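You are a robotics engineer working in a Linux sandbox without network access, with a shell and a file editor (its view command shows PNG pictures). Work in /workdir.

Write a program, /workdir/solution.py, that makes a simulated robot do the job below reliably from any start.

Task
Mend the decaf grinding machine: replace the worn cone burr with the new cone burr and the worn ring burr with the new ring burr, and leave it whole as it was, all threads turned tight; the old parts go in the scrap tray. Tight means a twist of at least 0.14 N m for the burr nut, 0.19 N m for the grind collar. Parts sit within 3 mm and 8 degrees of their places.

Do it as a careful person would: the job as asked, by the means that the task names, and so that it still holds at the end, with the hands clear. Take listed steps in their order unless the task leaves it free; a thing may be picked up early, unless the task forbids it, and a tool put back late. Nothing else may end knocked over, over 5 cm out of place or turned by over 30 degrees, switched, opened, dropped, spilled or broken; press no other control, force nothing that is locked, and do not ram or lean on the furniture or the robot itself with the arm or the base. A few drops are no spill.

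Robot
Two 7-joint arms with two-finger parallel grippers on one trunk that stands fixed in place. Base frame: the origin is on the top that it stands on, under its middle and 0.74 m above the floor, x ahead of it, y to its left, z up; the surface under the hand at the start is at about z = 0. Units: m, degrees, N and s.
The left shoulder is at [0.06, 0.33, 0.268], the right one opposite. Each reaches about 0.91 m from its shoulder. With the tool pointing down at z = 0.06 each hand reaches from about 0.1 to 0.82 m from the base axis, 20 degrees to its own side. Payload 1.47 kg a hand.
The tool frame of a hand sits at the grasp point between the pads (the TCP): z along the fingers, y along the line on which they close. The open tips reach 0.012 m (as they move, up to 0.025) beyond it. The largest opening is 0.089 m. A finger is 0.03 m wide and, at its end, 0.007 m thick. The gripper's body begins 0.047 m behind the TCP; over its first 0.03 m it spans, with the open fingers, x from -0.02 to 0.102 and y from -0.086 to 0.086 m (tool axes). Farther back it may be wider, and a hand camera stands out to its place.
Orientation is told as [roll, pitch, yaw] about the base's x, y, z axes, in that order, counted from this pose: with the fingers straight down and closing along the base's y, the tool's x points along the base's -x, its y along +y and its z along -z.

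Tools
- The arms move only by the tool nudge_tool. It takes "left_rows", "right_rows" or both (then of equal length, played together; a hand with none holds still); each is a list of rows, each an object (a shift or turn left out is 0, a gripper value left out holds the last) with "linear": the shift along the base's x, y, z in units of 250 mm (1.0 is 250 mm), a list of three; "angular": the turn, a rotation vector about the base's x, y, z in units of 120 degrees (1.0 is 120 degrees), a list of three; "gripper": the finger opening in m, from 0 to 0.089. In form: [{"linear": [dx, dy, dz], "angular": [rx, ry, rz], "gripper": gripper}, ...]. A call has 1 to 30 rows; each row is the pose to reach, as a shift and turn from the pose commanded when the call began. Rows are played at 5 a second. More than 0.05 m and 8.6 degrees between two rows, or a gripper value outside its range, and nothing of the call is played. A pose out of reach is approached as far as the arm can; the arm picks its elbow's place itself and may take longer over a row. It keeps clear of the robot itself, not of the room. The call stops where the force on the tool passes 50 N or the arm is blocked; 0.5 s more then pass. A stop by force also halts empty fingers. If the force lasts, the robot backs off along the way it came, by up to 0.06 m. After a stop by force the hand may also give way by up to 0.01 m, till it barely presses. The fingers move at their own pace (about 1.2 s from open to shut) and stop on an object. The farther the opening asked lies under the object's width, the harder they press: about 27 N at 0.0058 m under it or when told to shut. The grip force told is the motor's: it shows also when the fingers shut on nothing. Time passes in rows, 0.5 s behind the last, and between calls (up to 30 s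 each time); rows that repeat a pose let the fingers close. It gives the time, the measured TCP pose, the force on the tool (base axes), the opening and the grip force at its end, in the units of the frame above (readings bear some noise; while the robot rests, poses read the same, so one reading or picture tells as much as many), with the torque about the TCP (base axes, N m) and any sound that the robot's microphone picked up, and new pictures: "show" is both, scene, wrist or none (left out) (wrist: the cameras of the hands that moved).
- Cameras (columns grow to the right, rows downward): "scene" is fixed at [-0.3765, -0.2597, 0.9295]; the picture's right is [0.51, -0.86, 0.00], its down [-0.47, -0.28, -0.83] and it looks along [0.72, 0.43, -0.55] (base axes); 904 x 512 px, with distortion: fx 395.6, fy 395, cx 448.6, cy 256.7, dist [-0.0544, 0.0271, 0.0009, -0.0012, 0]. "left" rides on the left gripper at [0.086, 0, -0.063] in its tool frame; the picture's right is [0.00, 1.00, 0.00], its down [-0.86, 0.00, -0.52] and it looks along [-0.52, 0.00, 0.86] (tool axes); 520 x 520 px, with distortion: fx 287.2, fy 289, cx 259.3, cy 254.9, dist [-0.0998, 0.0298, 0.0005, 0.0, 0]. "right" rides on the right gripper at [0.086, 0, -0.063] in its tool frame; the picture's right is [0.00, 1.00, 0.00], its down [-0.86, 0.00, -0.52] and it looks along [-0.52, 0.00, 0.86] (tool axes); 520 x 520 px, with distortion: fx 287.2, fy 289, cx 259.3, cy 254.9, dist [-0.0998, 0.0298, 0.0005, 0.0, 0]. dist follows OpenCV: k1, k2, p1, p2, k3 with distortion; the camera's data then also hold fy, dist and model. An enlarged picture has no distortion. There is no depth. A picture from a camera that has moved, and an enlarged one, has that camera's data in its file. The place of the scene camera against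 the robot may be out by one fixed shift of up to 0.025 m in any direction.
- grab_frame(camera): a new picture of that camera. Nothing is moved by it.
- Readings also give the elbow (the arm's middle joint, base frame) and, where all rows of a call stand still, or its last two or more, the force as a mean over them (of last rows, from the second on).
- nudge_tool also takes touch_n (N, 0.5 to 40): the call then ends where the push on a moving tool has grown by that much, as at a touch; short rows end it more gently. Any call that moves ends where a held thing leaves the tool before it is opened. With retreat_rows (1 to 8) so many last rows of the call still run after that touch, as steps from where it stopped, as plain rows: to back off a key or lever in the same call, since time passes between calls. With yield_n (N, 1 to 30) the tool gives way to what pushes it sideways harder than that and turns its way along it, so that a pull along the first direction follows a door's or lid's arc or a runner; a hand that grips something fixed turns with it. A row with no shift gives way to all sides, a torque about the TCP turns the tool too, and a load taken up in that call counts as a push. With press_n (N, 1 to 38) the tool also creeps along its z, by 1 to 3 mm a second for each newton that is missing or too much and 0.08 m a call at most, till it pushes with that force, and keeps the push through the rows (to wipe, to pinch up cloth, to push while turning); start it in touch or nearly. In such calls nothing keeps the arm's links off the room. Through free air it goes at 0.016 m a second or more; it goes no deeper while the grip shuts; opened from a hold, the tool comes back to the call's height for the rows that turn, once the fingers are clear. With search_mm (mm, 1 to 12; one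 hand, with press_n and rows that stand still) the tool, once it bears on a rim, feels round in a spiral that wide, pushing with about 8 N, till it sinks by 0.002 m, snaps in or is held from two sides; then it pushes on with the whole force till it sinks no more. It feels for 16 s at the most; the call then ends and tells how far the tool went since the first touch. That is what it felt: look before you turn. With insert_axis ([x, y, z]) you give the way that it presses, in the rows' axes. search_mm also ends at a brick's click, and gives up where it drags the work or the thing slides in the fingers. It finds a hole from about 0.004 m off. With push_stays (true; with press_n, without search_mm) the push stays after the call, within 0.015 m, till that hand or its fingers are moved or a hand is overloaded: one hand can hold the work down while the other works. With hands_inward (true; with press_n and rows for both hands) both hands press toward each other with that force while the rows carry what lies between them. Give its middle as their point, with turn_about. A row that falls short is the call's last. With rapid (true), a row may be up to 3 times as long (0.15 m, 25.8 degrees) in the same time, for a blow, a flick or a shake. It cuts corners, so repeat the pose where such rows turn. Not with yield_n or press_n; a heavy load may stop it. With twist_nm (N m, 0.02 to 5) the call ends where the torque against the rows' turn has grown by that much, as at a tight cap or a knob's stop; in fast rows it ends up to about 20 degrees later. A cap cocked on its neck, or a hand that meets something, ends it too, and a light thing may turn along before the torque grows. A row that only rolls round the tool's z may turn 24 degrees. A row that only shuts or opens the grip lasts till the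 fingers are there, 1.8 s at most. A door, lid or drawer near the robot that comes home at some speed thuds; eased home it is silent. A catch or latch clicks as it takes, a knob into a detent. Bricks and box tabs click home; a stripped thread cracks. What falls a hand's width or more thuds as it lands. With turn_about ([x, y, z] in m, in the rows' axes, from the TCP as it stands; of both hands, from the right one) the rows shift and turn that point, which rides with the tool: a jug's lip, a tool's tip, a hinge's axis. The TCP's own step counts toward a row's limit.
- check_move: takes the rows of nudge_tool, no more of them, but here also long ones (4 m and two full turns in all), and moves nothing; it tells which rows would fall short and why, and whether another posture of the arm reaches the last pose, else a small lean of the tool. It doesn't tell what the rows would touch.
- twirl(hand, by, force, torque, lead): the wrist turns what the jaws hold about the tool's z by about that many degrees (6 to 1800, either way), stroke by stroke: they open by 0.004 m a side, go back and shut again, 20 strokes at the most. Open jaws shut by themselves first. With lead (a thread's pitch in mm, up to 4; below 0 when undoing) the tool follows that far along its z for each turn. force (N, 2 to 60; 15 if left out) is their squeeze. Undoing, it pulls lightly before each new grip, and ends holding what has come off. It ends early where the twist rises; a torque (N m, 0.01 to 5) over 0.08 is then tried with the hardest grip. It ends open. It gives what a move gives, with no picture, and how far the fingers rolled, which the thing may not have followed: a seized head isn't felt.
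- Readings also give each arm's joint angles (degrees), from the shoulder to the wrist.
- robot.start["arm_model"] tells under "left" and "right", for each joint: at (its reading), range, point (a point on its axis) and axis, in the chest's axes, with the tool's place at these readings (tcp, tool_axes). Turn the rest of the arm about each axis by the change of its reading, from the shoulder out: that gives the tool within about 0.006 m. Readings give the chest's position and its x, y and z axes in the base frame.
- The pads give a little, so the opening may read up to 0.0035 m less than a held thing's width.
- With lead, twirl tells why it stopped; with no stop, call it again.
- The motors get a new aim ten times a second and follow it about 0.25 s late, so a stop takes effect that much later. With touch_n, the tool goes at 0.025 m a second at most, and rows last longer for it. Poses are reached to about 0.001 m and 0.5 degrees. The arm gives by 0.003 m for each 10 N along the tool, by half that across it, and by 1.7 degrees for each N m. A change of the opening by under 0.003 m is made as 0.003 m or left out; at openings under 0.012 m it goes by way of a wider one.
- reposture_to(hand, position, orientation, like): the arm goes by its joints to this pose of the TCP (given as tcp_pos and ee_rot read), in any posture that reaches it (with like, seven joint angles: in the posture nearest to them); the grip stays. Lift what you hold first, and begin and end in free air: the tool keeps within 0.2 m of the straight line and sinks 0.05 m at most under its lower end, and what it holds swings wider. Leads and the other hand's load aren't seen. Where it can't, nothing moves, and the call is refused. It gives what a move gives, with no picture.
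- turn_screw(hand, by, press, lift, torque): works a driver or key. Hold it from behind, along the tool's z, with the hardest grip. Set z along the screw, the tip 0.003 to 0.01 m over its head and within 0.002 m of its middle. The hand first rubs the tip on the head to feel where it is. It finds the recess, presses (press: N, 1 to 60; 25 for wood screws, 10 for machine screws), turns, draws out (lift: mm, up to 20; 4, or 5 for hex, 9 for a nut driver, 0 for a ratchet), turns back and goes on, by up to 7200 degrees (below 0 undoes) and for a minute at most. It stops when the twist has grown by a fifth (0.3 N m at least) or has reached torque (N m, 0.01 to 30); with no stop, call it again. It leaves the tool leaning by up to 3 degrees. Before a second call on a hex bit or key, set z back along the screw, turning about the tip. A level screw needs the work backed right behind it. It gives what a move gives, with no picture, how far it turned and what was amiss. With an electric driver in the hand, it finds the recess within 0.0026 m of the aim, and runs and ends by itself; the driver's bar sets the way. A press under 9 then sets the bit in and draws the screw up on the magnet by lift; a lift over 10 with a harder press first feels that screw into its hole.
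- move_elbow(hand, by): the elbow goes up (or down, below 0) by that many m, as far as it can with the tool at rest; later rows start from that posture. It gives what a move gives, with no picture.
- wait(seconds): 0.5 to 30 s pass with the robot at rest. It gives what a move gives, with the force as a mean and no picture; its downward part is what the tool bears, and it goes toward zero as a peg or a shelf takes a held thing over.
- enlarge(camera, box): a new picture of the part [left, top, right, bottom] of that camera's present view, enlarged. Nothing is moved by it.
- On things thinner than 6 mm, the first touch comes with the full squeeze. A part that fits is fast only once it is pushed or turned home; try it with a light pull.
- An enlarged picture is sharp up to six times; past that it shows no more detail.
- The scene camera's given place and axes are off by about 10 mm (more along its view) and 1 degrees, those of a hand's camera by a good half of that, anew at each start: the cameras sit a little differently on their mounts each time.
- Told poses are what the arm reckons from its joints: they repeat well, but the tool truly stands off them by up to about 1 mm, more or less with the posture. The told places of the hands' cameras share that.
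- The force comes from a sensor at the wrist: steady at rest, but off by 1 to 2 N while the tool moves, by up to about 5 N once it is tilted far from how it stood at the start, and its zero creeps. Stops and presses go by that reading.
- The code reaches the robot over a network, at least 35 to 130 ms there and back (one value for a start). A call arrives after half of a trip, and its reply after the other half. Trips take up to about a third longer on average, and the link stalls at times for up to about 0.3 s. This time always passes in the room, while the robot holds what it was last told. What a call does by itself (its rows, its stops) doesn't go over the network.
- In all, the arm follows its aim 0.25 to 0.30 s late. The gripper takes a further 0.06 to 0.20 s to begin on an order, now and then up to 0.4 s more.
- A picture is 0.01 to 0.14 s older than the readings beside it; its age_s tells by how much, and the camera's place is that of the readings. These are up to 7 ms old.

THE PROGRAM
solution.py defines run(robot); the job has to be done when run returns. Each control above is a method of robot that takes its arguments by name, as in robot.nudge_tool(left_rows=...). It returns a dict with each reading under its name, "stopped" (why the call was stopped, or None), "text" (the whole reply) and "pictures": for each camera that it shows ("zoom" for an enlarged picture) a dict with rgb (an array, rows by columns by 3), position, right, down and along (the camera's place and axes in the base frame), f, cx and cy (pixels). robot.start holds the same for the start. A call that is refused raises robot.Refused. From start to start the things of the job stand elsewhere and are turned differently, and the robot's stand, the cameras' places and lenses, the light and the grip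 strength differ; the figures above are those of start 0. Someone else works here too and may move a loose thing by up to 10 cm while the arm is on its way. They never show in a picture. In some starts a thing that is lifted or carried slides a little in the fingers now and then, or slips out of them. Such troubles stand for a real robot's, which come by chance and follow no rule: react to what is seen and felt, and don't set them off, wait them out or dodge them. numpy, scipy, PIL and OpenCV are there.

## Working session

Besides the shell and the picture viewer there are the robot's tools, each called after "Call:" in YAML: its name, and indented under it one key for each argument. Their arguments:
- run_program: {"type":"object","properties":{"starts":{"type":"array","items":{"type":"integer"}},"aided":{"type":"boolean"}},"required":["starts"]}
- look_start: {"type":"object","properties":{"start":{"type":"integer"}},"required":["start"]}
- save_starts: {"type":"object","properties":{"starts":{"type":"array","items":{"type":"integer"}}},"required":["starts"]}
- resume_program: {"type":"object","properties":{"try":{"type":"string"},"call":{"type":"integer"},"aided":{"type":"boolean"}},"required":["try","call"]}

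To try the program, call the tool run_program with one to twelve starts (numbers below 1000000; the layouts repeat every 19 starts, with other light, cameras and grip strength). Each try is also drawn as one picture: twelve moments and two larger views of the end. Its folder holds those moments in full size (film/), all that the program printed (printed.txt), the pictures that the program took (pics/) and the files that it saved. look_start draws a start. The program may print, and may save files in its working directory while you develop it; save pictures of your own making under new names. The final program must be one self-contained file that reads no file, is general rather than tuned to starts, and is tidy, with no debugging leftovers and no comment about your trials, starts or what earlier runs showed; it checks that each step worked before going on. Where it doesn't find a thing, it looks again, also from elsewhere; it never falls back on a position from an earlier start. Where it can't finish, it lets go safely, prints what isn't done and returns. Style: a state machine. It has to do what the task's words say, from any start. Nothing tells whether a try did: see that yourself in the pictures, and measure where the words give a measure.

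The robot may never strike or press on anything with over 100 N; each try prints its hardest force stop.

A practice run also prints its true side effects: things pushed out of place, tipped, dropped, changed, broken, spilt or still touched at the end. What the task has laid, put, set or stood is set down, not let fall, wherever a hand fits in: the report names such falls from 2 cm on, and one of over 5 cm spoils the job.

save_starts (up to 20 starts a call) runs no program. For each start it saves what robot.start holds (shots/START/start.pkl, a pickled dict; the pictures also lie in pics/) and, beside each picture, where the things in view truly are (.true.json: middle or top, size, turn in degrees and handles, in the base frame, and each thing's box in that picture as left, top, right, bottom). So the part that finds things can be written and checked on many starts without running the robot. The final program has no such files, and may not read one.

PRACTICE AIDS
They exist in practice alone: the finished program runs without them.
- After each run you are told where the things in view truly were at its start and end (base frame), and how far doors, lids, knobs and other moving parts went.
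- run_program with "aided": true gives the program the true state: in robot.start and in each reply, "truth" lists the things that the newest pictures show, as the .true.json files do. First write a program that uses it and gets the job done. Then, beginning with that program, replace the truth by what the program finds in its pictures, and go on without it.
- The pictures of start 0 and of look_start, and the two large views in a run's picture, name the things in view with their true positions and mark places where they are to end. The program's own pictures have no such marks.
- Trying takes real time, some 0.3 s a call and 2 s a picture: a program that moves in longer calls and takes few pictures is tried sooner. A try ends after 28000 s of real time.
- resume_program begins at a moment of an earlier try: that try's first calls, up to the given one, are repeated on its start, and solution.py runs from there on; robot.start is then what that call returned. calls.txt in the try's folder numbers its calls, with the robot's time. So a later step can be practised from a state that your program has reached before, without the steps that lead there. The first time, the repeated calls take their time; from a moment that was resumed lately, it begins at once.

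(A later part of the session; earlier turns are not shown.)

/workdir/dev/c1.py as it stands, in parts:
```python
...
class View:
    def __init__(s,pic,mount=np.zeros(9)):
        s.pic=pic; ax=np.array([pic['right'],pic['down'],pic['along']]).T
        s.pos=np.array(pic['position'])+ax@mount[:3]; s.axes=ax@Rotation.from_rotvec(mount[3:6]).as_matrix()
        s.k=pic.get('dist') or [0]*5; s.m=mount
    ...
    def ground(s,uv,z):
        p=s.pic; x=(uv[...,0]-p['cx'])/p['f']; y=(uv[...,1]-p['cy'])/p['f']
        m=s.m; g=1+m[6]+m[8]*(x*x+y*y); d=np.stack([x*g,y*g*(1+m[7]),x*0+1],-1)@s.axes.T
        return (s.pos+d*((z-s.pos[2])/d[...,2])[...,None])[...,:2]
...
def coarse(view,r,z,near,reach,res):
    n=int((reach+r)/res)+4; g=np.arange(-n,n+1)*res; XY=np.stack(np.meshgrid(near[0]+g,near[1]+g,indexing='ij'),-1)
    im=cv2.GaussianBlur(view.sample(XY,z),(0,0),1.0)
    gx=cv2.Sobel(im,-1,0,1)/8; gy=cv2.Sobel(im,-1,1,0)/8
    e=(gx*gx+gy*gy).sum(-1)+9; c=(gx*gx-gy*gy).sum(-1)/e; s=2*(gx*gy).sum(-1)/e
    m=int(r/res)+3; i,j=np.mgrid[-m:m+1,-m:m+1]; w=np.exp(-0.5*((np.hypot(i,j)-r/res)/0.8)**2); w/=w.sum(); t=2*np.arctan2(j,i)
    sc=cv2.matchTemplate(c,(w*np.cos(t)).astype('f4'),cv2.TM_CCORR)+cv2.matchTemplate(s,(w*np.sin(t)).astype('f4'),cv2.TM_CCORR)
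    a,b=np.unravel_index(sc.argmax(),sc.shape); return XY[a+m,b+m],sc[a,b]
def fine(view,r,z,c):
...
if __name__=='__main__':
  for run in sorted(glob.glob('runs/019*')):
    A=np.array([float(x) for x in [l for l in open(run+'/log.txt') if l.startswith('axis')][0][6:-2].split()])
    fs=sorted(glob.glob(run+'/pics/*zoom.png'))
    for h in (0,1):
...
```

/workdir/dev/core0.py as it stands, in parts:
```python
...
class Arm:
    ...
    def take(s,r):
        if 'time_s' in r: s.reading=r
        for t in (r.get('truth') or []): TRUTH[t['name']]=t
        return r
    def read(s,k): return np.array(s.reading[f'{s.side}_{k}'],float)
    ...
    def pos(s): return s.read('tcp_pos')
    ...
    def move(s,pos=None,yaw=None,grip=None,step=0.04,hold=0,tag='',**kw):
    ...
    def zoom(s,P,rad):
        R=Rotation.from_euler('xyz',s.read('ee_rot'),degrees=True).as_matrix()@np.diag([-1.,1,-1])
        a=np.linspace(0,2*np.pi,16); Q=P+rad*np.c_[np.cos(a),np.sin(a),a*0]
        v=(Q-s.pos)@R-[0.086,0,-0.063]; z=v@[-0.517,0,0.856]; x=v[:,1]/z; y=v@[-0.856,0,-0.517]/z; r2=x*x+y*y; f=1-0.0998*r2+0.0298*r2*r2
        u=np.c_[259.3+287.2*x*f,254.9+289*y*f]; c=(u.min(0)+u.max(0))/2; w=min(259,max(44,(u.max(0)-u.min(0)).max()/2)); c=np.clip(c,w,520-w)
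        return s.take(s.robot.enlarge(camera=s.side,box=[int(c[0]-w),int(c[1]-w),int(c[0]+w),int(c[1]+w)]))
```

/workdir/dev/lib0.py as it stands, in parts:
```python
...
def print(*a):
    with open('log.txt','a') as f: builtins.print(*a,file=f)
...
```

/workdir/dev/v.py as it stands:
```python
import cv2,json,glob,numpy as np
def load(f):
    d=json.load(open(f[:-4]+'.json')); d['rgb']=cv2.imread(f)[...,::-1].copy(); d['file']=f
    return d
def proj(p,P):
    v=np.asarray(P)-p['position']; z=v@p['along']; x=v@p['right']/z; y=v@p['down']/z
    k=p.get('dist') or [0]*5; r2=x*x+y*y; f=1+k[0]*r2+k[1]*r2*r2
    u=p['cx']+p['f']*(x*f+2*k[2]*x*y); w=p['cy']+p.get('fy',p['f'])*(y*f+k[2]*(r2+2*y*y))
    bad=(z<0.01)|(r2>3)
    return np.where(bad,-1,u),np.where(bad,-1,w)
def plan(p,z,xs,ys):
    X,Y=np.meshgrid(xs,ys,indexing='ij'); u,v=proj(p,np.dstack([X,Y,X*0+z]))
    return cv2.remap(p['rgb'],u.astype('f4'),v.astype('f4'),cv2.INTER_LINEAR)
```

```bash
cd /workdir; cat > dev/c2.py <<'E'
from c1 import *
for run in sorted(glob.glob('runs/019*')):
    A=np.array([float(x) for x in [l for l in open(run+'/log.txt') if l.startswith('axis')][0][6:-2].split()])
    fs=sorted(glob.glob(run+'/pics/*zoom.png'))
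    for h in (0,1):
        obs=[]
        for k,f in enumerate(fs[13*h:13*h+11]):
            v=View(load(f)); sc,r,c=max((lambda o:(o[1],r,o[0]))(coarse(v,r,0.231,A,0.02,0.0006)) for r in np.arange(0.027,0.0335,0.0005)); c,r,q,uv=fine(v,r,0.231,c)
            if q>0.6 and np.linalg.norm(v.pos[:2]-A)<0.1: obs.append((v.pic,uv,k,sc,q))
        def un(x): m=np.zeros(9); m[:6]=x[3:]; return m
        def res(x):
            m=un(x); return np.concatenate([(np.linalg.norm(View(p,m).ground(uv,0.231)-x[:2],axis=1)-x[2])*1000 for p,uv,*_ in obs])
        f=least_squares(res,[*A,0.03]+[0]*6,x_scale=1e-3); m=un(f.x); per=[]
        for p,uv,k,sc,q in obs:
            P=View(p,m).ground(uv,0.231); g=least_squares(lambda x:np.linalg.norm(P-x[:2],axis=1)-x[2],f.x[:3]); per.append('%d:%d,%d,%d'%(k,*np.round((g.x-f.x[:3])*1e4)))
        print(run[-7:],'RL'[h],'r %.2f'%(f.x[2]*1000),' '.join(per),'q %.2f'%min(o[4] for o in obs))
    # new parts with the left calibration
    log=[l for l in open(run+'/log.txt') if l.startswith('new')]
    for l,r in zip(log,(0.0232,0.0095)):
        P=np.array([float(x) for x in l[l.index('[')+1:-2].split()]); out=[]
        for f in fs[26:]:
            v=View(load(f),m)
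            if np.linalg.norm(np.array(v.pic['position'][:2])-P)>0.01: continue
            z=0.028 if r>0.02 else 0.03
            c,sc=coarse(v,r,z,P,0.01,0.0005); c,rr,q,uv=fine(v,r,z,c); out.append('h%.2f %.1f,%.1f r%.1f s%.1f q%.1f'%(v.pos[2],*((c-P)*1000),rr*1000,sc,q))
        print('   ',l[4:8],' | '.join(out))
E
cd dev; sed -i "s#glob.glob('runs#glob.glob('/workdir/runs#" c2.py; python3 c2.py
```

```text
start10 R r 30.24 0:2,-1,-1 1:-1,2,0 2:0,1,0 3:-1,-1,1 4:1,1,-3 5:1,2,1 6:0,-1,0 7:0,0,-1 8:0,0,-1 9:-2,-1,2 10:0,-2,1 q 0.69
start10 L r 30.14 0:1,-1,-1 1:-2,2,-1 2:2,0,0 3:0,1,0 4:0,1,0 5:0,-1,0 6:0,-1,0 7:0,1,-1 8:-1,0,-1 9:0,-1,1 10:0,-2,2 q 0.77
    ring h0.37 0.1,-1.1 r23.0 s1.0 q1.0 | h0.22 -0.1,-0.5 r23.4 s0.9 q0.8 | h0.37 0.2,-1.7 r23.0 s1.0 q0.9 | h0.29 0.3,-1.5 r23.0 s1.0 q0.9 | h0.37 0.3,-1.4 r23.0 s1.0 q0.9 | h0.22 -0.1,-1.3 r23.0 s1.0 q0.9
    cone h0.37 0.1,-1.2 r10.2 s0.9 q0.8 | h0.22 -0.2,-1.0 r10.3 s0.7 q0.9 | h0.37 0.1,-1.5 r10.0 s0.9 q0.9 | h0.29 0.1,-1.2 r10.0 s0.9 q0.9 | h0.37 0.4,-1.6 r10.0 s0.9 q0.8 | h0.22 -0.2,-1.3 r10.0 s0.9 q0.7
start11 R r 30.08 0:1,0,0 1:0,1,0 2:-1,0,0 3:-2,-3,0 4:0,5,-3 5:-2,-2,0 6:-2,2,0 7:3,-2,0 8:1,0,-1 9:2,1,2 10:0,-1,2 q 0.70
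start11 L r 30.02 0:-4,-1,0 1:-1,1,0 2:1,1,0 3:2,1,0 4:0,0,0 5:1,0,0 6:2,-1,0 7:0,-2,0 8:-1,1,-1 10:-1,1,1 q 0.84
    ring h0.36 -0.4,-1.2 r23.0 s1.0 q0.9 | h0.21 -0.1,-0.5 r23.4 s0.9 q0.7 | h0.36 0.2,-0.7 r22.9 s1.0 q1.0 | h0.21 -0.2,-0.5 r23.0 s1.0 q0.9 | h0.36 -0.1,-0.4 r22.9 s1.0 q0.9
    cone h0.36 0.2,-1.0 r10.2 s0.8 q0.7 | h0.21 0.2,-0.4 r10.3 s0.7 q0.8 | h0.36 0.8,-1.2 r9.9 s0.9 q0.8 | h0.21 0.1,-0.5 r10.0 s0.9 q0.8 | h0.36 0.7,-0.4 r9.9 s0.9 q0.9 | h0.21 0.1,-0.4 r9.9 s0.9 q0.9
start12 R r 30.33 1:0,0,-1 2:0,0,0 4:0,-1,0 5:1,2,0 6:-2,0,0 7:2,-1,0 8:-1,0,0 9:2,-1,1 10:-1,1,0 q 0.72
start12 L r 30.33 0:0,-1,0 1:1,0,0 2:0,-4,0 3:-1,2,0 4:0,1,0 5:0,2,1 6:1,-1,0 7:1,0,1 8:1,2,0 10:-1,-2,0 q 0.78
    ring h0.37 0.7,-0.3 r23.1 s1.0 q1.0 | h0.37 0.1,-0.6 r23.1 s1.0 q0.9 | h0.37 0.6,-1.2 r23.0 s1.0 q0.9
    cone h0.37 0.6,-0.9 r10.0 s0.9 q0.7 | h0.22 0.5,-0.7 r10.3 s0.7 q0.8 | h0.37 0.0,-1.1 r10.0 s0.9 q0.8 | h0.22 0.2,-1.2 r10.0 s0.9 q0.8 | h0.37 0.6,-1.0 r10.3 s0.9 q0.7
start13 R r 30.09 0:0,2,-1 1:0,-2,-1 2:-2,1,0 3:1,-1,0 4:-2,-2,0 5:0,-1,0 6:-1,1,0 7:1,-1,-1 8:-1,1,-1 9:1,1,2 10:3,1,2 q 0.71
start13 L r 30.22 0:1,1,-1 1:-1,-1,0 2:1,-1,0 3:-3,1,0 4:-2,1,0 5:0,0,0 6:0,1,0 7:0,-2,-1 8:1,0,-1 9:2,0,2 10:0,-3,2 q 0.76
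    ring h0.37 1.0,0.8 r23.0 s1.0 q0.9 | h0.22 0.6,0.7 r23.5 s0.9 q0.8 | h0.37 1.0,0.2 r23.0 s1.0 q0.9 | h0.22 0.7,0.6 r23.2 s1.0 q0.9 | h0.37 1.1,0.5 r23.0 s1.0 q0.9 | h0.22 0.9,0.1 r23.1 s1.0 q0.9
    cone h0.37 0.7,0.5 r10.0 s0.9 q0.7 | h0.22 0.4,0.9 r10.3 s0.7 q0.8 | h0.37 1.1,0.4 r10.0 s0.9 q0.8 | h0.22 0.8,0.3 r10.0 s0.9 q0.9 | h0.37 1.1,0.4 r10.0 s0.9 q0.8 | h0.22 0.7,0.8 r10.3 s0.9 q0.7
start14 R r 30.15 0:-2,-5,-1 1:2,2,0 2:-2,1,0 3:2,0,0 4:0,1,-2 5:2,4,0 6:3,1,1 7:0,-2,-1 8:-4,-1,-1 9:-1,-1,2 q 0.68
start14 L r 30.19 0:3,-1,-1 1:-2,0,0 2:-2,0,0 3:0,2,0 4:-2,2,0 5:0,-1,0 6:-1,2,0 7:1,-2,-1 8:2,-1,-1 9:2,-1,1 10:0,-2,1 q 0.82
    ring h0.36 1.3,0.1 r23.0 s1.0 q1.0 | h0.21 1.0,0.9 r23.4 s0.9 q0.8 | h0.36 1.2,-0.2 r23.0 s1.0 q0.9 | h0.27 1.2,0.5 r23.0 s1.0 q0.9 | h0.36 1.1,-0.1 r23.0 s1.0 q0.9
    cone h0.36 0.6,0.6 r10.2 s0.9 q0.9 | h0.21 0.2,0.8 r10.3 s0.7 q0.9 | h0.36 0.2,0.6 r10.2 s0.9 q0.8 | h0.28 0.4,0.5 r10.0 s0.9 q0.7 | h0.36 0.4,0.4 r10.2 s0.9 q0.8 | h0.21 0.3,0.8 r10.0 s0.9 q0.7
_start7 R r 30.48 0:2,2,-2 1:2,-4,0 2:2,-1,1 3:-7,-3,1 4:-3,-5,1 5:0,1,1 6:1,1,1 7:0,3,-1 8:-1,1,-1 9:-1,3,1 10:2,-2,0 q 0.68
_start7 L r 30.23 0:-1,2,-1 1:0,-2,0 2:3,-2,1 3:-6,3,0 4:-4,0,0 5:2,2,1 6:3,1,0 7:-1,-3,-1 8:1,2,-2 9:5,2,-1 10:0,-7,-1 q 0.62
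    ring h0.35 0.9,0.6 r23.1 s1.0 q0.9 | h0.35 0.9,0.5 r23.1 s1.0 q0.9 | h0.35 1.1,1.1 r23.1 s1.0 q0.9
    cone h0.35 0.1,0.9 r10.3 s0.8 q0.8 | h0.21 0.4,0.8 r10.4 s0.7 q0.9 | h0.35 0.7,0.8 r10.3 s0.9 q0.8 | h0.28 0.9,0.9 r10.3 s0.9 q0.8 | h0.35 0.5,1.9 r10.0 s0.9 q0.6
```

```bash
cd /workdir; cat > dev/e4.py <<'E'
def run(robot):
    R=Arm(robot,'right'); R.move([0.27,-0.22,0.3],-180)
    def seq(tag,rows,n,**kw):
        p0=R.pos; r0=R.read('ee_rot'); c=np.zeros(3); out=[]
        for i in range(n):
            rr=rows(i); R.take(robot.nudge_tool(right_rows=[{'linear':list(np.array(d)/0.25)} for d in rr],**kw)); c+=rr[-1]
            out.append(' '.join('%d'%v for v in np.round((R.pos-p0-c)*1e4))+'/'+' '.join('%d'%v for v in np.round(((R.read('ee_rot')-r0+180)%360-180)*10)))
        log(tag,' | '.join(out))
    def waits():
        p0=R.pos; out=[]
        for i in range(3): R.take(robot.wait(seconds=1)); out.append(' '.join('%d'%v for v in np.round((R.pos-p0)*1e4)))
        log('wait',' | '.join(out))
    waits()
    seq('zero',lambda i:[[0,0,0]],6)
    seq('down1',lambda i:[[0,0,-0.001]],8); waits()
    seq('down10',lambda i:[[0,0,-0.01]],8)
    seq('updown',lambda i:[[0,0,0.03*(-1)**i]],8)
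    seq('x0.3',lambda i:[[0.0003,0,0]],10)
    seq('hold',lambda i:[[0,0,0.03*(-1)**i]]*6,6)
    seq('touch',lambda i:[[0,0,0.002*k*(-1)**i] for k in range(1,11)],6,touch_n=4)
    seq('press',lambda i:[[0,0,0]]*2,3,press_n=2)
    log(R.reading['text'][-900:])
E
cat dev/core0.py dev/e4.py > solution.py
```

```text
(no output)
```

Call:
run_program:
  starts: [1]

```text
start 1: the program ran to its end; ended at 79 s after 63 calls; force stops 0; side effects: none; picture: runs/020_start1/film.png
truly, at the start (base frame, m): decaf grinder middle [0.219, 0.2, 0.087], turned -103.0 degrees; new cone burr middle [0.301, 0.508, 0.018], turned -90.0 degrees; new ring burr middle [0.301, 0.44, 0.017], turned -90.0 degrees; dose hopper middle [0.24, 0.195, 0.197], turned -103.0 degrees; hopper lid middle [0.24, 0.195, 0.233], turned -103.0 degrees; catch cup middle [0.176, 0.21, 0.042], turned -103.0 degrees; grind collar middle [0.24, 0.195, 0.161], turned -103.0 degrees; burr scrap tray top [0.301, -0.2, 0.006], turned -84.0 degrees; burr change leaflet middle [0.571, -0.097, 0.293], turned -87.0 degrees
truly, at the end (base frame, m): decaf grinder middle [0.219, 0.2, 0.087], turned -103.0 degrees; new cone burr middle [0.301, 0.508, 0.018], turned -90.0 degrees; new ring burr middle [0.301, 0.44, 0.017], turned -90.0 degrees; dose hopper middle [0.24, 0.195, 0.197], turned -103.0 degrees; hopper lid middle [0.24, 0.195, 0.233], turned -103.0 degrees; catch cup middle [0.176, 0.21, 0.042], turned -103.0 degrees; grind collar middle [0.24, 0.195, 0.161], turned -103.0 degrees; burr scrap tray top [0.301, -0.2, 0.006], turned -84.0 degrees; scrap tray middle [0.301, -0.2, 0.013], turned -84.0 degrees; red napkin middle [0.264, -0.433, 0.018], its own corners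 [[0.197, -0.349, 0.005], [0.176, -0.51, 0.005], [0.356, -0.493, 0.005], [0.324, -0.349, 0.005]], 33% lying open; linen basket middle [0.266, -0.435, 0.018], turned -90.0 degrees; burr change leaflet middle [0.571, -0.097, 0.293], turned -87.0 degrees
```

```bash
cd /workdir; cat runs/020*/log.txt
```

```text
3  r d=[ -23.4 -133.4  -69.8] -90 err=[-0.6 -0.5 -0.4] [0.  0.2] -0.2
6  r d=[ -22.8 -132.8  -69.5] -90 err=[0.5 0.  0.8] [-0.2 -0.1] 0.3
wait 0 2 1 | 0 2 1 | 0 2 1
zero 0 0 0/0 0 0 | 0 0 0/0 0 0 | 0 0 0/0 0 0 | 0 0 0/0 0 0 | 0 0 0/0 0 0 | 0 0 0/0 0 0
down1 -2 1 0/0 -1 0 | -1 2 -3/0 0 0 | -1 2 -3/0 -1 0 | -4 1 -4/0 -1 0 | -2 2 -5/0 -1 0 | -3 0 -4/0 -1 0 | -2 -1 -4/0 -1 0 | -2 1 -5/0 0 0
wait 0 0 1 | 0 0 1 | 0 0 1
down10 0 -1 2/0 -1 0 | 4 1 0/0 -1 0 | 2 1 -4/0 -1 0 | -5 -1 -8/1 -1 0 | 3 2 2/0 -1 0 | 1 0 -3/0 -1 0 | 5 0 -4/0 -1 0 | 0 0 0/0 0 0
updown 1 -1 1/0 0 0 | -2 1 6/0 -1 0 | -4 -2 -2/0 0 0 | 3 0 3/0 -1 0 | -1 -4 -2/0 0 0 | 1 5 -5/1 -1 0 | 6 1 0/1 -1 -5 | -2 5 0/1 -2 -4
x0.3 -2 0 3/0 0 0 | 4 -3 2/0 0 0 | 1 -3 2/0 0 0 | -2 -3 2/0 0 0 | 6 0 0/0 0 0 | 3 1 0/0 0 0 | 0 1 0/0 0 0 | 6 -6 1/0 0 0 | 2 -5 2/0 0 0 | -1 -5 2/0 0 0
hold 7 -1 -3/0 0 0 | 5 0 -4/0 0 0 | 8 3 -1/0 0 0 | 5 -2 -3/0 0 0 | 3 1 -2/0 0 0 | 4 0 -2/0 0 0
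touch 3 0 5/0 0 -1 | -4 -2 2/0 0 0 | -1 2 0/0 0 -1 | 4 0 -2/0 0 0 | 2 -1 6/0 0 -1 | 3 -1 -7/0 -1 0
press -1 8 -10/0 1 0 | 0 9 -29/0 1 0 | 0 7 -47/0 1 0
time_s: 79.3
left_tcp_pos: [0.3825, 0.4511, 0.4806]
left_ee_rot: [-0.1, 0.0, -0.1]
left_ft_force: [0.2, 0.1, -0.2]
left_mean force: [0.17, 0.0, -0.15]
left_wrist_torque: [-0.01, 0.03, -0.01]
left_finger_gap: 0.0888
left_finger_force: 0.0
left_joint angles: [-71.0, -23.9, 33.8, 92.4, 13.7, 107.4, 144.5]
left_elbow: [0.062, 0.246, 0.5541]
right_tcp_pos: [0.2737, -0.2191, 0.2071]
right_ee_rot: [-0.1, -0.3, -179.9]
right_ft_force: [-0.1, -0.2, -0.1]
right_mean force: [0.06, -0.1, -0.05]
right_wrist_torque: [0.03, -0.01, 0.01]
right_finger_gap: 0.0888
right_finger_force: 0.0
right_joint angles: [13.8, -48.8, 11.6, 158.5, 9.4, 70.2, 18.2]
right_elbow: [-0.1241, -0.364, 0.5001]
right joints allow a turn about the tool's z of: [200.0, -280.0]
chest position: [0.0, -0.0001, 0.268]
chest axes: [[1.0, 0.0, 0.0], [0.0, 1.0, 0.0], [0.0, 0.0, 1.0]]
head pan, tilt: [11.2, 63.1]
```

```bash
cd /workdir; grep -h "twirl" runs/0*/solution.py | grep -v "def " | sort | uniq -c | cut -c1-200; grep -h "twirl" runs/0*/log.txt runs/0*/printed.txt 2>/dev/null | cut -c1-420 | awk 'NR%4==1' | head -12; python3 - <<'E'
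import sys; sys.path.insert(0,'/workdir/dev')
from v import *
for run in sorted(glob.glob('runs/018*'))+sorted(glob.glob('runs/019*')):
    out=[]
    for f in sorted(f for f in glob.glob(run+'/pics/*t.png') if '000_' not in f)[:2]:
        p=load(f); im=plan(p,0,np.arange(0.15,0.38,0.004),np.arange(-0.3,0.3,0.004)).reshape(-1,3).astype(float); im=im[im.min(1)>10]
        l=np.log(im+1); g=l[:,1]-(l[:,0]+l[:,2])/2; b=l[:,2]-l[:,0]; k=abs(g-np.median(g))<0.06
        out.append('%s g%.2f b%.2f sd %.3f %.3f'%(np.median(im,0),np.median(g),np.median(b),g[k].std(),1.48*np.median(abs(b[k]-np.median(b)))))
    print(run[-6:],*out)
E
```

```text
      1         b.call('twirl',h,by=-180,force=40,lead=-1.25)
      1         b.call('twirl',h,by=-360,force=30,lead=-1.25)
      1         b.call('twirl',h,by=-360,force=40,lead=-1.25)
      2         r=b.call('twirl',h,by=360,force=30,lead=1.25,torque=0.2)
      1         r=b.call('twirl',h,by=720,force=30,lead=1.25,torque=0.2)
      1         r=b.call('twirl',h,by=720,force=30,lead=2,torque=0.25)
      1     b.call('twirl',h,by=-1500,force=30,lead=-2.5)
      1     b.call('twirl',h,by=-180,force=30,lead=-1.5)
      1     b.call('twirl',h,by=-180,force=30,lead=-2)
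      1     b.call('twirl',h,by=-90,force=30,lead=-2)
[108.2] twirl left p=[0.2959, 0.0546, 0.1791] rot=[-0.5, -0.2, -29.9] F=[0.1, 0.1, -0.3] T=[-0.02, 0.02, 0.0] gap=0.0784 gf=0.0 j7=175.8 stop= ['fingers rolled: -780.0', 'strokes: 5']
twirl r p=291.8 53.7 185.3 r=0.0 0.2 -136.5 F=-0.1 0.3 0.1 T=-0.05 -0.01 0.0 g=0.0312/0.0 it turns too hard, or the strokes slip, at about 0.51 N m fingers rolled: -240.0 strokes: 5 stopped: it turns too hard, or the strokes slip, at about 0.51 N m
twirl r p=295.0 54.3 195.3 r=0.7 -0.6 25.7 F=-0.2 0.2 0.2 T=-0.03 -0.03 0.0 g=0.0296/0.0  fingers rolled: -360.0 strokes: 3
twirl r p=294.9 54.5 203.5 r=0.6 -0.1 25.7 F=0.2 -0.4 -0.1 T=0.05 0.03 0.0 g=0.0195/27.3 it has come off its thread and is still held fingers rolled: -180.0 strokes: 2 stopped: it has come off its thread and is still held
twirl r p=294.8 54.1 192.8 r=0.2 -0.5 89.8 F=0.2 -0.5 0.0 T=0.06 0.03 0.01 g=0.0296/0.0  fingers rolled: 720.0 strokes: 5
[32.8] twirl left p=[0.2952, 0.0538, 0.1729] rot=[-0.1, 0.0, 90.1] F=[0.2, 0.3, -0.3] T=[-0.05, 0.03, 0.01] gap=0.0784 gf=0.0 j7=-43.4 stop=None ['fingers rolled: -90.0', 'strokes: 2']
start0 [ 98. 108.  90.] g0.15 b-0.04 sd 0.016 0.022 [107. 121. 103.] g0.14 b-0.03 sd 0.014 0.016
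start1 [113. 133. 119.] g0.15 b0.09 sd 0.014 0.014 [ 97. 117. 103.] g0.16 b0.09 sd 0.009 0.012
start2 [102. 115.  95.] g0.17 b-0.04 sd 0.012 0.010 [ 91. 103.  83.] g0.17 b-0.09 sd 0.009 0.014
start3 [124. 142. 115.] g0.17 b-0.07 sd 0.009 0.011 [110. 124. 102.] g0.16 b-0.08 sd 0.010 0.016
start4 [ 92. 103.  92.] g0.14 b0.07 sd 0.016 0.015 [105. 122. 111.] g0.13 b0.07 sd 0.010 0.015
start5 [110. 126.  99.] g0.18 b-0.09 sd 0.017 0.019 [108. 122. 103.] g0.16 b-0.05 sd 0.014 0.013
start6 [129. 145. 125.] g0.14 b-0.01 sd 0.011 0.012 [101. 112.  91.] g0.16 b-0.10 sd 0.009 0.010
start7 [ 92. 109.  96.] g0.15 b0.04 sd 0.011 0.013 [ 97. 109.  98.] g0.11 b0.02 sd 0.014 0.027
tart10 [112. 128. 108.] g0.15 b-0.03 sd 0.014 0.015 [104. 119. 100.] g0.15 b-0.05 sd 0.011 0.013
tart11 [112. 126. 106.] g0.15 b-0.05 sd 0.010 0.010 [ 95. 107.  90.] g0.15 b-0.06 sd 0.009 0.009
tart12 [100. 111.  93.] g0.15 b-0.04 sd 0.011 0.010 [106. 118.  99.] g0.14 b-0.05 sd 0.013 0.019
tart13 [128. 148. 127.] g0.14 b0.00 sd 0.009 0.011 [117. 128. 105.] g0.14 b-0.10 sd 0.008 0.010
tart14 [104. 117. 103.] g0.14 b0.00 sd 0.014 0.015 [ 91. 109.  96.] g0.15 b0.04 sd 0.010 0.013
start7 [ 95. 111.  98.] g0.14 b0.04 sd 0.012 0.017 [108. 120. 109.] g0.11 b0.01 sd 0.014 0.027
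```

```bash
cd /workdir; python3 - <<'E'
import sys; sys.path.insert(0,'/workdir/dev')
from v import *
xs=np.arange(0.52,-0.1,-0.003); ys=np.arange(0.75,-0.75,-0.003); out=[]
def tint(im):
    l=np.log(cv2.GaussianBlur(im.astype('f4'),(0,0),0.8)+4); return l[...,0]-l[...,1],l[...,2]-l[...,1]
for run in ['018_start0','018_start4','018_start7','019_start7','019_start11','019_start13']:
    fs=sorted(f for f in glob.glob(f'/workdir/runs/{run}/pics/*t.png') if '000_' not in f)[:2]
    for f in fs:
        p=load(f); ref=plan(p,0,np.arange(0.15,0.38,0.004),np.arange(-0.3,0.3,0.004)); ok=ref.min(-1)>10; a,b=tint(ref); a0,b0=np.median(a[ok]),np.median(b[ok])
        im=plan(p,0,xs,ys); a,b=tint(im); a-=a0; b-=b0
        v=im//2; v[(np.hypot(a,b)<0.08)]=(0,200,0); v[(a>0.75)&(b>-0.25)]=(255,0,0); v[(a<-0.12)&(b>0.3)]=(0,0,255); v[(a>0.3)&(a<0.75)&(b<0.05)&(b>-0.4)]=(255,160,0)
        out.append(v)
cv2.imwrite('/workdir/tmp/a.png',np.vstack([np.hstack(out[i:i+3]) for i in range(0,12,3)])[...,::-1])
E
```

```text
(no output)
```

View /workdir/tmp/a.png

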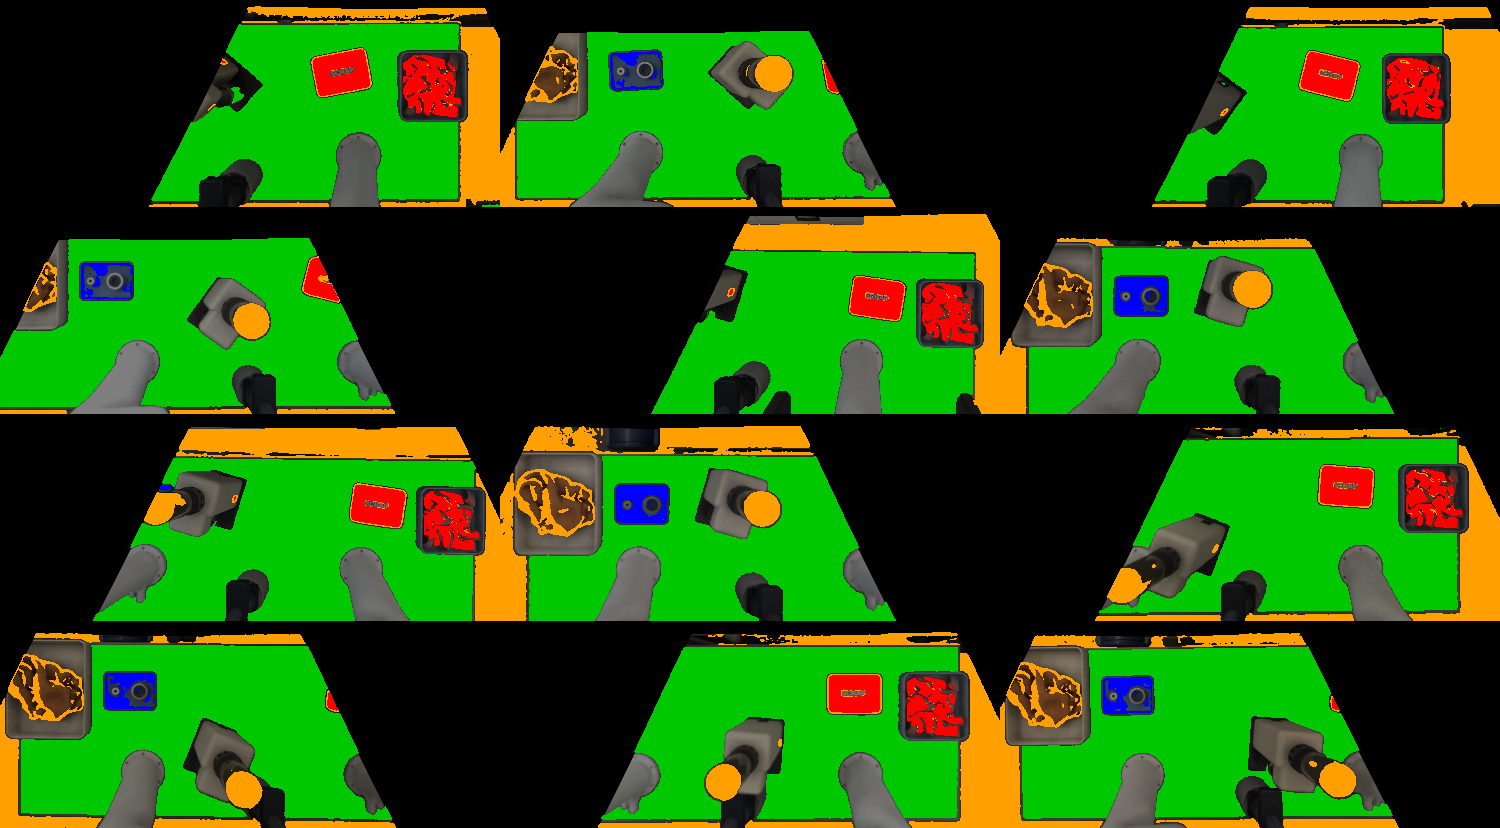

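```bash
cd /workdir; mkdir -p src; cat > src/a_parts.py <<'E'
"""Mend the decaf grinder: put in the new cone burr and ring burr, and scrap the worn ones.

A state machine moves one part at a time, between the machine, the table and the trays. All places
are measured with the hand cameras, looking straight down, and every step is checked by sight or
by feel before the next one begins. Lengths are in m, angles in degrees.
"""
from dataclasses import dataclass

import cv2
import numpy as np
from scipy.optimize import least_squares
from scipy.spatial.transform import Rotation

# ------------------------------------------------------------------------------ robot and parts

SHOULDER = {'left': np.array([0.06, 0.33]), 'right': np.array([0.06, -0.33])}
SIDE = {'left': 1, 'right': -1}
CAMERA_OUT, CAMERA_UP = 0.086, 0.063    # the hand camera's place, from the TCP
TRAVEL_Z = 0.25                         # TCP height at which a held part clears the open machine
TRAY_SIZE, TRAY_FLOOR = (0.11, 0.15), 0.006


class Failure(Exception):
    """The job can't go on."""


class Dropped(Exception):
    """The part is no longer in the fingers."""


@dataclass
class Part:
    name: str
    height: float           # from its foot to its top
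    width: float            # between the pads
    radius: float           # of its widest place
    hold: float             # height of the TCP over its foot when it is gripped
    seat: float             # height of its foot when it is home in the machine
    entry: float            # height of its foot where it is stopped if it is off the axis
    rims: tuple             # circles seen from above, as (radius, height over its foot)
    probe: float            # finger opening at which the tips land on its top
    pitch: float = 0.0      # of its thread, mm
    start: float = 0.0      # height of its foot at the start of the thread
    tight: float = 0.0      # N m
    place: str = 'machine'  # or 'loose', 'hand', 'scrap'
    xy: np.ndarray = None   # where it was last seen or put while it is loose
    foot: float = 0.0       # height of what it stands on there

    @property
    def opening(self):
        return min(self.width + 0.024, 0.089)


def make_parts():
    ring = dict(height=0.022, width=0.048, radius=0.024, hold=0.035, seat=0.140, entry=0.150,
                rims=((0.0232, 0.022),), probe=0.036)
    cone = dict(height=0.024, width=0.020, radius=0.0155, hold=0.0415, seat=0.140, entry=0.173,
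                rims=((0.0101, 0.024),), probe=0.013)
    parts = [
        Part('hopper', height=0.079, width=0.060, radius=0.030, hold=0.039, seat=0.167, entry=0.179,
             rims=((0.0302, 0.064),), probe=0.0),
        Part('grind collar', height=0.036, width=0.063, radius=0.0315, hold=0.029, seat=0.143, entry=0.156,
             rims=((0.0205, 0.036),), probe=0.044, pitch=2.0, start=0.1495, tight=0.19),
        Part('burr nut', height=0.015, width=0.020, radius=0.0105, hold=0.027, seat=0.164, entry=0.175,
             rims=((0.0100, 0.015),), probe=0.0, pitch=1.25, start=0.1716, tight=0.14),
        Part('worn ring burr', **ring), Part('worn cone burr', **cone),
        Part('new ring burr', **ring, place='loose', foot=TRAY_FLOOR),
        Part('new cone burr', **cone, place='loose', foot=TRAY_FLOOR)]
    return {part.name: part for part in parts}


# The steps in their order: the part, the hand that moves it, and where it goes.
STEPS = (('hopper', 'right', 'loose'), ('grind collar', 'right', 'loose'),
         ('worn ring burr', 'right', 'scrap'), ('burr nut', 'right', 'loose'),
         ('worn cone burr', 'right', 'scrap'), ('new cone burr', 'left', 'machine'),
         ('burr nut', 'right', 'machine'), ('new ring burr', 'left', 'machine'),
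         ('grind collar', 'right', 'machine'), ('hopper', 'right', 'machine'))


def at(xy, z):
    return np.array([xy[0], xy[1], z], float)


def distance(a, b):
    return float(np.hypot(a[0] - b[0], a[1] - b[1]))


def hand_axes(yaw):
    """Rows: the level directions toward the camera's side of the hand, and of the closing line."""
    c, s = np.cos(np.radians(yaw)), np.sin(np.radians(yaw))
    return np.array([[-c, -s], [-s, c]])


def tip_reach(opening):
    """How far the finger tips stand beyond the TCP."""
    return np.interp(opening, [0.02, 0.035, 0.048, 0.06, 0.075, 0.089],
                     [0.025, 0.0242, 0.0232, 0.021, 0.0172, 0.0122])


def circle(count):
    angles = np.linspace(0, 2 * np.pi, count, endpoint=False)
    return np.stack([np.cos(angles), np.sin(angles)], -1)


def grid(centre, half, cell):
    steps = np.arange(-round(half / cell), round(half / cell) + 1) * cell
    return np.stack(np.meshgrid(centre[0] + steps, centre[1] + steps, indexing='ij'), -1)


E
cat > src/b_vision.py <<'E'
# ------------------------------------------------------------------------------ pictures

class View:
    """A hand camera's picture, with the camera's place corrected for how it sits on its mount."""

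    def __init__(self, picture, mount, white=(0.0, 0.0)):
        self.picture, self.white = picture, np.asarray(white)
        axes = np.array([picture['right'], picture['down'], picture['along']], float).T
        self.position = np.array(picture['position']) + axes @ mount[:3]
        self.axes = axes @ Rotation.from_rotvec(mount[3:]).as_matrix()
        self.focal = np.array([picture['f'], picture.get('fy', picture['f'])])
        self.middle = np.array([picture['cx'], picture['cy']])
        self.lens = picture.get('dist', (0.0, 0.0))

    def project(self, points):
        local = (np.asarray(points) - self.position) @ self.axes
        ray = local[..., :2] / np.maximum(local[..., 2:], 1e-3)
        r2 = np.minimum((ray ** 2).sum(-1, keepdims=True), 3.0)
        return self.middle + self.focal * ray * (1 + self.lens[0] * r2 + self.lens[1] * r2 ** 2)

    def pixels(self, xy, z):
        return self.project(np.concatenate([xy, np.full(xy.shape[:-1] + (1,), z)], -1))

    def ground(self, pixels, z):
        """Where the rays through these pixels of an enlarged picture meet the level z."""
        rays = np.c_[(pixels - self.middle) / self.focal, np.ones(len(pixels))] @ self.axes.T
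        return self.position[:2] + rays[:, :2] * (z - self.position[2]) / rays[:, 2:]

    def covers(self, xy, z):
        size = self.picture['rgb'].shape[1::-1]
        pixels = self.pixels(xy, z)
        return ((pixels > 1) & (pixels < np.array(size) - 2)).all(-1)

    def colours(self, pixels):
        pixels = pixels.astype('f4')
        return cv2.remap(self.picture['rgb'].astype('f4'), pixels[..., 0], pixels[..., 1],
                         cv2.INTER_LINEAR, borderMode=cv2.BORDER_REPLICATE)

    def sample(self, xy, z):
        """The colours at a grid of points on the level z."""
        return self.colours(self.pixels(xy, z))

    def tint(self, xy, z):
        """Redness and blueness at a grid of points, counted from the table's green."""
        level = np.log(cv2.GaussianBlur(self.sample(xy, z), (0, 0), 0.8) + 4)
        return level[..., 0] - level[..., 1] - self.white[0], level[..., 2] - level[..., 1] - self.white[1]


def is_table(red, blue):
    return np.hypot(red, blue) < 0.08


def is_red(red, blue):
    return (red > 0.75) & (blue > -0.25)


def is_blue(red, blue):
    return (red < 0.06) & (blue - red > 0.3)


def is_brown(red, blue):
    return (red > 0.3) & (red < 0.8) & (blue < 0.08) & (blue > -0.45)


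def rim_scores(view, radius, z, points):
    """For each point of a grid, the share of the circle round it that runs along an edge."""
    cell = points[1, 0, 0] - points[0, 0, 0]
    image = cv2.GaussianBlur(view.sample(points, z), (0, 0), 1.0)
    gx, gy = cv2.Sobel(image, -1, 0, 1) / 8, cv2.Sobel(image, -1, 1, 0) / 8
    energy = (gx ** 2 + gy ** 2).sum(-1) + 9
    reach = int(radius / cell) + 3
    i, j = np.mgrid[-reach:reach + 1, -reach:reach + 1]
    weight = np.exp(-0.5 * ((np.hypot(i, j) - radius / cell) / 0.8) ** 2)
    kernel = weight / weight.sum() * np.exp(2j * np.arctan2(j, i))
    return sum(cv2.filter2D(field.sum(-1) / energy, -1, part.astype('f4'), borderType=cv2.BORDER_CONSTANT)
               for field, part in ((gx ** 2 - gy ** 2, kernel.real), (2 * gx * gy, kernel.imag)))


@dataclass
class Rim:
    xy: np.ndarray
    radius: float
    quality: float          # share of the circle on which an edge was found
    pixels: np.ndarray


def fit_rim(view, radius, z, xy):
    """Fits a level circle to the edges near a first guess."""
    spokes = circle(120)
    for band in (0.0015, 0.0008, 0.0005):
        offsets = np.arange(-band - 0.0005, band + 0.0005, 0.00005)
        profiles = view.sample(xy + spokes[:, None] * (radius + offsets)[:, None], z)
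        profiles = cv2.GaussianBlur(profiles, (0, 0), sigmaX=2.5, sigmaY=0.3)
        slope = np.linalg.norm(np.gradient(profiles, axis=1), axis=-1) * (np.abs(offsets) <= band)
        edges = xy + spokes * (radius + offsets[slope.argmax(1)])[:, None]
        fit = least_squares(lambda p: (np.linalg.norm(edges - p[:2], axis=1) - p[2]) * 1000, [*xy, radius],
                            loss='cauchy', f_scale=0.1, x_scale=1e-3)
        xy, radius = fit.x[:2], fit.x[2]
    good = np.abs(fit.fun) < 0.25
    return Rim(xy, radius, good.mean(), view.pixels(edges[good], z))


def find_rim(view, radii, z, near, reach):
    """The best circle of one of these radii within reach of a place, or None."""
    points = grid(near, reach + max(radii) + 0.003, 0.0005)
    inside = np.linalg.norm(points - near, axis=-1) <= reach
    scores = np.array([rim_scores(view, radius, z, points) * inside for radius in radii])
    k, i, j = np.unravel_index(scores.argmax(), scores.shape)
    return fit_rim(view, radii[k], z, points[i, j]) if scores.max() > 0.5 else None


def blobs(mask, points):
    """The points of each connected patch of a mask over a grid."""
    count, labels = cv2.connectedComponents(mask.astype('u1'))
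    return [points[labels == k] for k in range(1, count)]


def find_lid(view, z):
    """The middle of the round brown lid in a wide picture, or None."""
    cell = 0.002
    points = grid(view.position, 0.36, cell)
    found = []
    for blob in blobs(is_brown(*view.tint(points, z)) & view.covers(points, z), points):
        xy, radius = blob.mean(0), cell * np.sqrt(len(blob) / np.pi)
        roundness = (np.linalg.norm(blob - xy, axis=1) < radius).mean()
        if 0.025 < radius < 0.037 and roundness > 0.88:
            found.append((roundness, xy))
    return max(found, key=lambda item: item[0])[1] if found else None


@dataclass
class Tray:
    xy: np.ndarray
    along: np.ndarray       # direction of its long side

    def contains(self, xy, margin=0.0):
        offset = np.asarray(xy) - self.xy
        across = np.array([-self.along[1], self.along[0]])
        return ((np.abs(offset @ across) < TRAY_SIZE[0] / 2 + margin)
                & (np.abs(offset @ self.along) < TRAY_SIZE[1] / 2 + margin))


def find_tray(view, is_colour, z):
    """The tray of that colour, with its rim at the level z, or None."""
    cell = 0.002
    points = grid(view.position, 0.4, cell)
    for blob in blobs(is_colour(*view.tint(points, z)) & view.covers(points, z), points):
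        if len(blob) * cell ** 2 < 0.55 * np.prod(TRAY_SIZE):
            continue
        corners = cv2.boxPoints(cv2.minAreaRect((blob * 1000).astype('f4'))) / 1000
        sides = sorted((corners[1] - corners[0], corners[2] - corners[1]), key=np.linalg.norm)
        if np.allclose(np.linalg.norm(sides, axis=1), TRAY_SIZE, rtol=0.1, atol=0):
            return Tray(corners.mean(0), sides[1] / np.linalg.norm(sides[1]))
    return None


def solve_mount(sightings, z, radius):
    """The camera's shift and turn on its mount that brings all sightings of one level circle together.

    Gives them with the circle's middle, and by how much each sighting misses it.
    """
    def misses(p):
        return [np.linalg.norm(View(picture, p[:6]).ground(rim.pixels, z) - p[6:8], axis=1) - p[8]
                for picture, rim in sightings]

    def residuals(p):
        return np.r_[np.concatenate(misses(p)) * 1000, p[:3] / 0.01, p[3:6] / 0.015, (p[8] - radius) / 0.0001]

    guess = np.r_[np.zeros(6), np.mean([rim.xy for _, rim in sightings], axis=0), radius]
    p = least_squares(residuals, guess, x_scale=1e-3).x
    return p[:6], p[6:8], [float(np.sqrt(np.mean(miss ** 2))) for miss in misses(p)]


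class TableMap:
    """Where the table has been seen bare, and how much room that leaves to a hand."""

    CELL = 0.004
    POINTS = np.stack(np.meshgrid(np.arange(-0.12, 0.64, CELL), np.arange(-0.8, 0.8, CELL), indexing='ij'), -1)
    BODY = np.array([(x, y) for x in np.linspace(-0.03, 0.105, 7) for y in np.linspace(-0.086, 0.086, 7)])
    FINGERS = np.array([(x, y) for x in (-0.015, 0.015) for y in np.linspace(-0.06, 0.06, 7)])

    def __init__(self):
        self.bare = np.zeros(self.POINTS.shape[:2], bool)
        self.trays = {}

    def add(self, view):
        seen = is_table(*view.tint(self.POINTS, 0.0)) & view.covers(self.POINTS, 0.0)
        self.bare |= cv2.morphologyEx(seen.astype('u1'), cv2.MORPH_OPEN, np.ones((3, 3))) > 0

    def signed_distance(self, free):
        free = cv2.morphologyEx(free.astype('u1'), cv2.MORPH_CLOSE, np.ones((3, 3)))
        inside, outside = (cv2.distanceTransform(mask, cv2.DIST_L2, 5) for mask in (free, 1 - free))
        return (inside - outside) * self.CELL

    def fields(self, others):
        """Distances to whatever stands on the table, and to what may stand higher than a tray."""
        floor, low = self.bare.copy(), self.bare.copy()
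        for tray in self.trays.values():
            floor &= ~tray.contains(self.POINTS)
            low |= tray.contains(self.POINTS, 0.02)
        for part in others:
            taken = np.linalg.norm(self.POINTS - part.xy, axis=-1) < part.radius
            floor &= ~taken
            low = low | taken if part.height < 0.05 else low & ~taken
        return self.signed_distance(floor), self.signed_distance(low)

    def lookup(self, field, xy):
        index = np.rint((xy - self.POINTS[0, 0]) / self.CELL).astype(int)
        return field[np.clip(index[..., 0], 0, field.shape[0] - 1), np.clip(index[..., 1], 0, field.shape[1] - 1)]

    def room(self, field, outline, xy, yaw):
        """The least distance in a field under an outline of the hand, for one place or many."""
        return self.lookup(field, np.asarray(xy)[..., None, :] + outline @ hand_axes(yaw)).min(-1)


E
cat > src/c_arm.py <<'E'
# ------------------------------------------------------------------------------ arms

class Arm:
    """One arm with its hand and camera. It keeps count of the pose that was last commanded."""

    def __init__(self, robot, side):
        self.robot, self.side = robot, side
        self.mount, self.white = np.zeros(6), None
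        self.holding = False
        self.reading = robot.start
        self.sync()

    def read(self, name):
        return np.array(self.reading[f'{self.side}_{name}'], float)

    @property
    def position(self):
        return self.read('tcp_pos')

    @property
    def gap(self):
        return float(self.read('finger_gap'))

    @property
    def force(self):
        return self.read('ft_force')

    @property
    def yaw(self):
        return self.angles[2]

    def middle_yaw(self, xy):
        """The yaw at which the last joint stands in the middle of its range, the camera facing outward."""
        offset = np.asarray(xy)[..., :2] - SHOULDER[self.side]
        return np.degrees(np.arctan2(offset[..., 1], offset[..., 0])) + 180 * SIDE[self.side]

    def reach_margin(self, xy, z):
        """How far a place lies inside the space in which the hand works well, fingers down."""
        own, other = (np.linalg.norm(xy - SHOULDER[self.side] * [1, k], axis=-1) for k in (1, -1))
        return np.minimum(np.minimum(own, other) - 0.2, np.sqrt(0.7 ** 2 - z ** 2) - own)

    def sync(self):
        """Takes the measured pose as the commanded one, with the yaw counted on through full turns."""
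        self.aim, self.angles = self.position, self.read('ee_rot')
        guess = self.middle_yaw(self.aim) + SIDE[self.side] * self.read('joint angles')[6]
        self.angles[2] += 360 * round((guess - self.angles[2]) / 360)

    def call(self, name, **arguments):
        self.reading = getattr(self.robot, name)(**arguments)
        if self.holding and (self.gap < 0.008 or 'left the tool' in (self.reading['stopped'] or '')):
            self.holding = False
            self.sync()
            raise Dropped
        return self.reading['stopped']

    def play(self, poses, grip=None, **options):
        """Goes through poses (x, y, z, roll, pitch, yaw). Gives why it stopped short, or None."""
        while len(poses):
            count = min(30, int(np.sum(np.abs(poses[:, 5] - self.yaw) < 175)))
            batch, poses = poses[:count], poses[count:]
            turns = (Rotation.from_euler('xyz', batch[:, 3:], degrees=True)
                     * Rotation.from_euler('xyz', self.angles, degrees=True).inv()).as_rotvec(degrees=True)
            rows = [{'linear': list((pose[:3] - self.aim) / 0.25), 'angular': list(turn / 120),
                     **({} if grip is None else {'gripper': grip})} for pose, turn in zip(batch, turns)]
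            stopped = self.call('nudge_tool', **{f'{self.side}_rows': rows}, **options)
            self.aim, self.angles = batch[-1, :3].copy(), batch[-1, 3:].copy()
            if not stopped and 'out of reach' in self.reading['text']:
                stopped = 'out of reach'
            if stopped or 'press_n' in options:
                self.sync()
            if stopped:
                return stopped
        return None

    def move(self, position=None, yaw=None, grip=None, step=0.04, turn=8.0, rest=0, pitch=0.0, **options):
        """Goes along a straight line, gently when it holds something, and rests there for some rows."""
        begin = np.r_[self.aim, self.angles]
        end = np.r_[self.aim if position is None else position, 0.0, pitch, self.yaw if yaw is None else yaw]
        step = min(step, 0.025) if self.holding else step
        count = int(max(1, np.ceil(np.linalg.norm((end - begin)[:3]) / step),
                        np.ceil(np.linalg.norm((end - begin)[3:]) / turn)))
        shares = np.r_[0.3, np.ones(count), 0.3] if self.holding and count > 1 else np.ones(count)
        shares = np.r_[np.cumsum(shares) / shares.sum(), np.ones(rest)]
        return self.play(begin + np.outer(shares, end - begin), grip, **options)

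    def go(self, position=None, yaw=None, **options):
        """A move through free air, which nothing may stop."""
        stopped = self.move(position, yaw, **options)
        if stopped:
            raise Failure(f'the {self.side} hand was stopped on its way: {stopped}')

    def travel(self, xy, z, yaw, over, grip=None):
        """Rises to the height `over`, crosses to a place and comes to the height z there."""
        if self.aim[2] < over - 0.003:
            self.go(at(self.aim, over))
        self.go(at(xy, max(z, over)), yaw, grip=grip)
        if z < over:
            self.go(at(xy, z))

    def feel(self, z, push=3.0, step=0.001):
        """Goes straight up or down toward z until it meets something. Tells whether it did."""
        stopped = self.move(at(self.aim, z), step=step, touch_n=push)
        if stopped and 'as much as was asked' not in stopped:
            raise Failure(f'the {self.side} hand was stopped: {stopped}')
        return bool(stopped)

    def set_fingers(self, opening):
        self.play(np.array([np.r_[self.aim, self.angles]] * 2), opening)

    def release(self, opening):
        self.holding = False
        self.set_fingers(opening)

    def twirl(self, **arguments):
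        stopped = self.call('twirl', hand=self.side, **arguments)
        self.sync()
        return stopped or ''

    def look(self):
        """A wide picture. The first one also shows how this camera renders the table's green."""
        picture = self.robot.grab_frame(camera=self.side)['pictures'][self.side]
        if self.white is None:
            view = View(picture, self.mount)
            points = grid(view.position - [0.08, 0, 0], 0.15, 0.004)
            self.white = [np.median(channel[view.covers(points, 0.0)]) for channel in view.tint(points, 0.0)]
        return View(picture, self.mount, self.white)

    def zoom(self, centre, radius):
        """An enlarged picture of a level disc."""
        axes = Rotation.from_euler('xyz', self.read('ee_rot'), degrees=True).as_matrix() * [-1, 1, -1]
        camera = dict(position=self.position + axes @ [CAMERA_OUT, 0, -CAMERA_UP], right=axes[:, 1],
                      down=axes @ [-0.856, 0, -0.517], along=axes @ [-0.517, 0, 0.856],
                      **{key: self.robot.start['pictures'][self.side][key] for key in ('f', 'cx', 'cy', 'dist')})
        pixels = View(camera, self.mount).pixels(centre[:2] + radius * circle(16), centre[2])
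        half = np.clip(np.ptp(pixels, axis=0).max() / 2, 44, 259)
        middle = np.clip((pixels.min(0) + pixels.max(0)) / 2, half, 520 - half)
        box = [int(edge) for edge in np.r_[middle - half, middle + half]]
        return View(self.robot.enlarge(camera=self.side, box=box)['pictures']['zoom'], self.mount, self.white)

    def under_camera(self, xy, yaw, inward=0.012):
        """The TCP's place from which the camera looks straight down just beside xy."""
        correction = self.mount[:3] @ [[0, 1], [-0.856, 0], [-0.517, 0]]
        return xy - ([CAMERA_OUT - inward, 0] + correction) @ hand_axes(yaw)


E
python3 - <<'E'
import pickle
d=pickle.load(open('/workdir/shots/3/start.pkl','rb')); print(d.keys()); print(d['pictures']['left'].keys(), d['pictures']['left']['dist'])
E
```

```text
dict_keys(['stopped', 'text', 'time_s', 'left_tcp_pos', 'left_ee_rot', 'left_ft_force', 'left_wrist_torque', 'left_finger_gap', 'left_finger_force', 'left_joint angles', 'left_elbow', 'right_tcp_pos', 'right_ee_rot', 'right_ft_force', 'right_wrist_torque', 'right_finger_gap', 'right_finger_force', 'right_joint angles', 'right_elbow', 'chest position', 'chest axes', 'pictures', 'arm_model'])
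dict_keys(['position', 'right', 'down', 'along', 'f', 'cx', 'cy', 'fy', 'dist', 'model', 'age_s', 'rgb']) [-0.0998  0.0298  0.0005  0.      0.    ]
```

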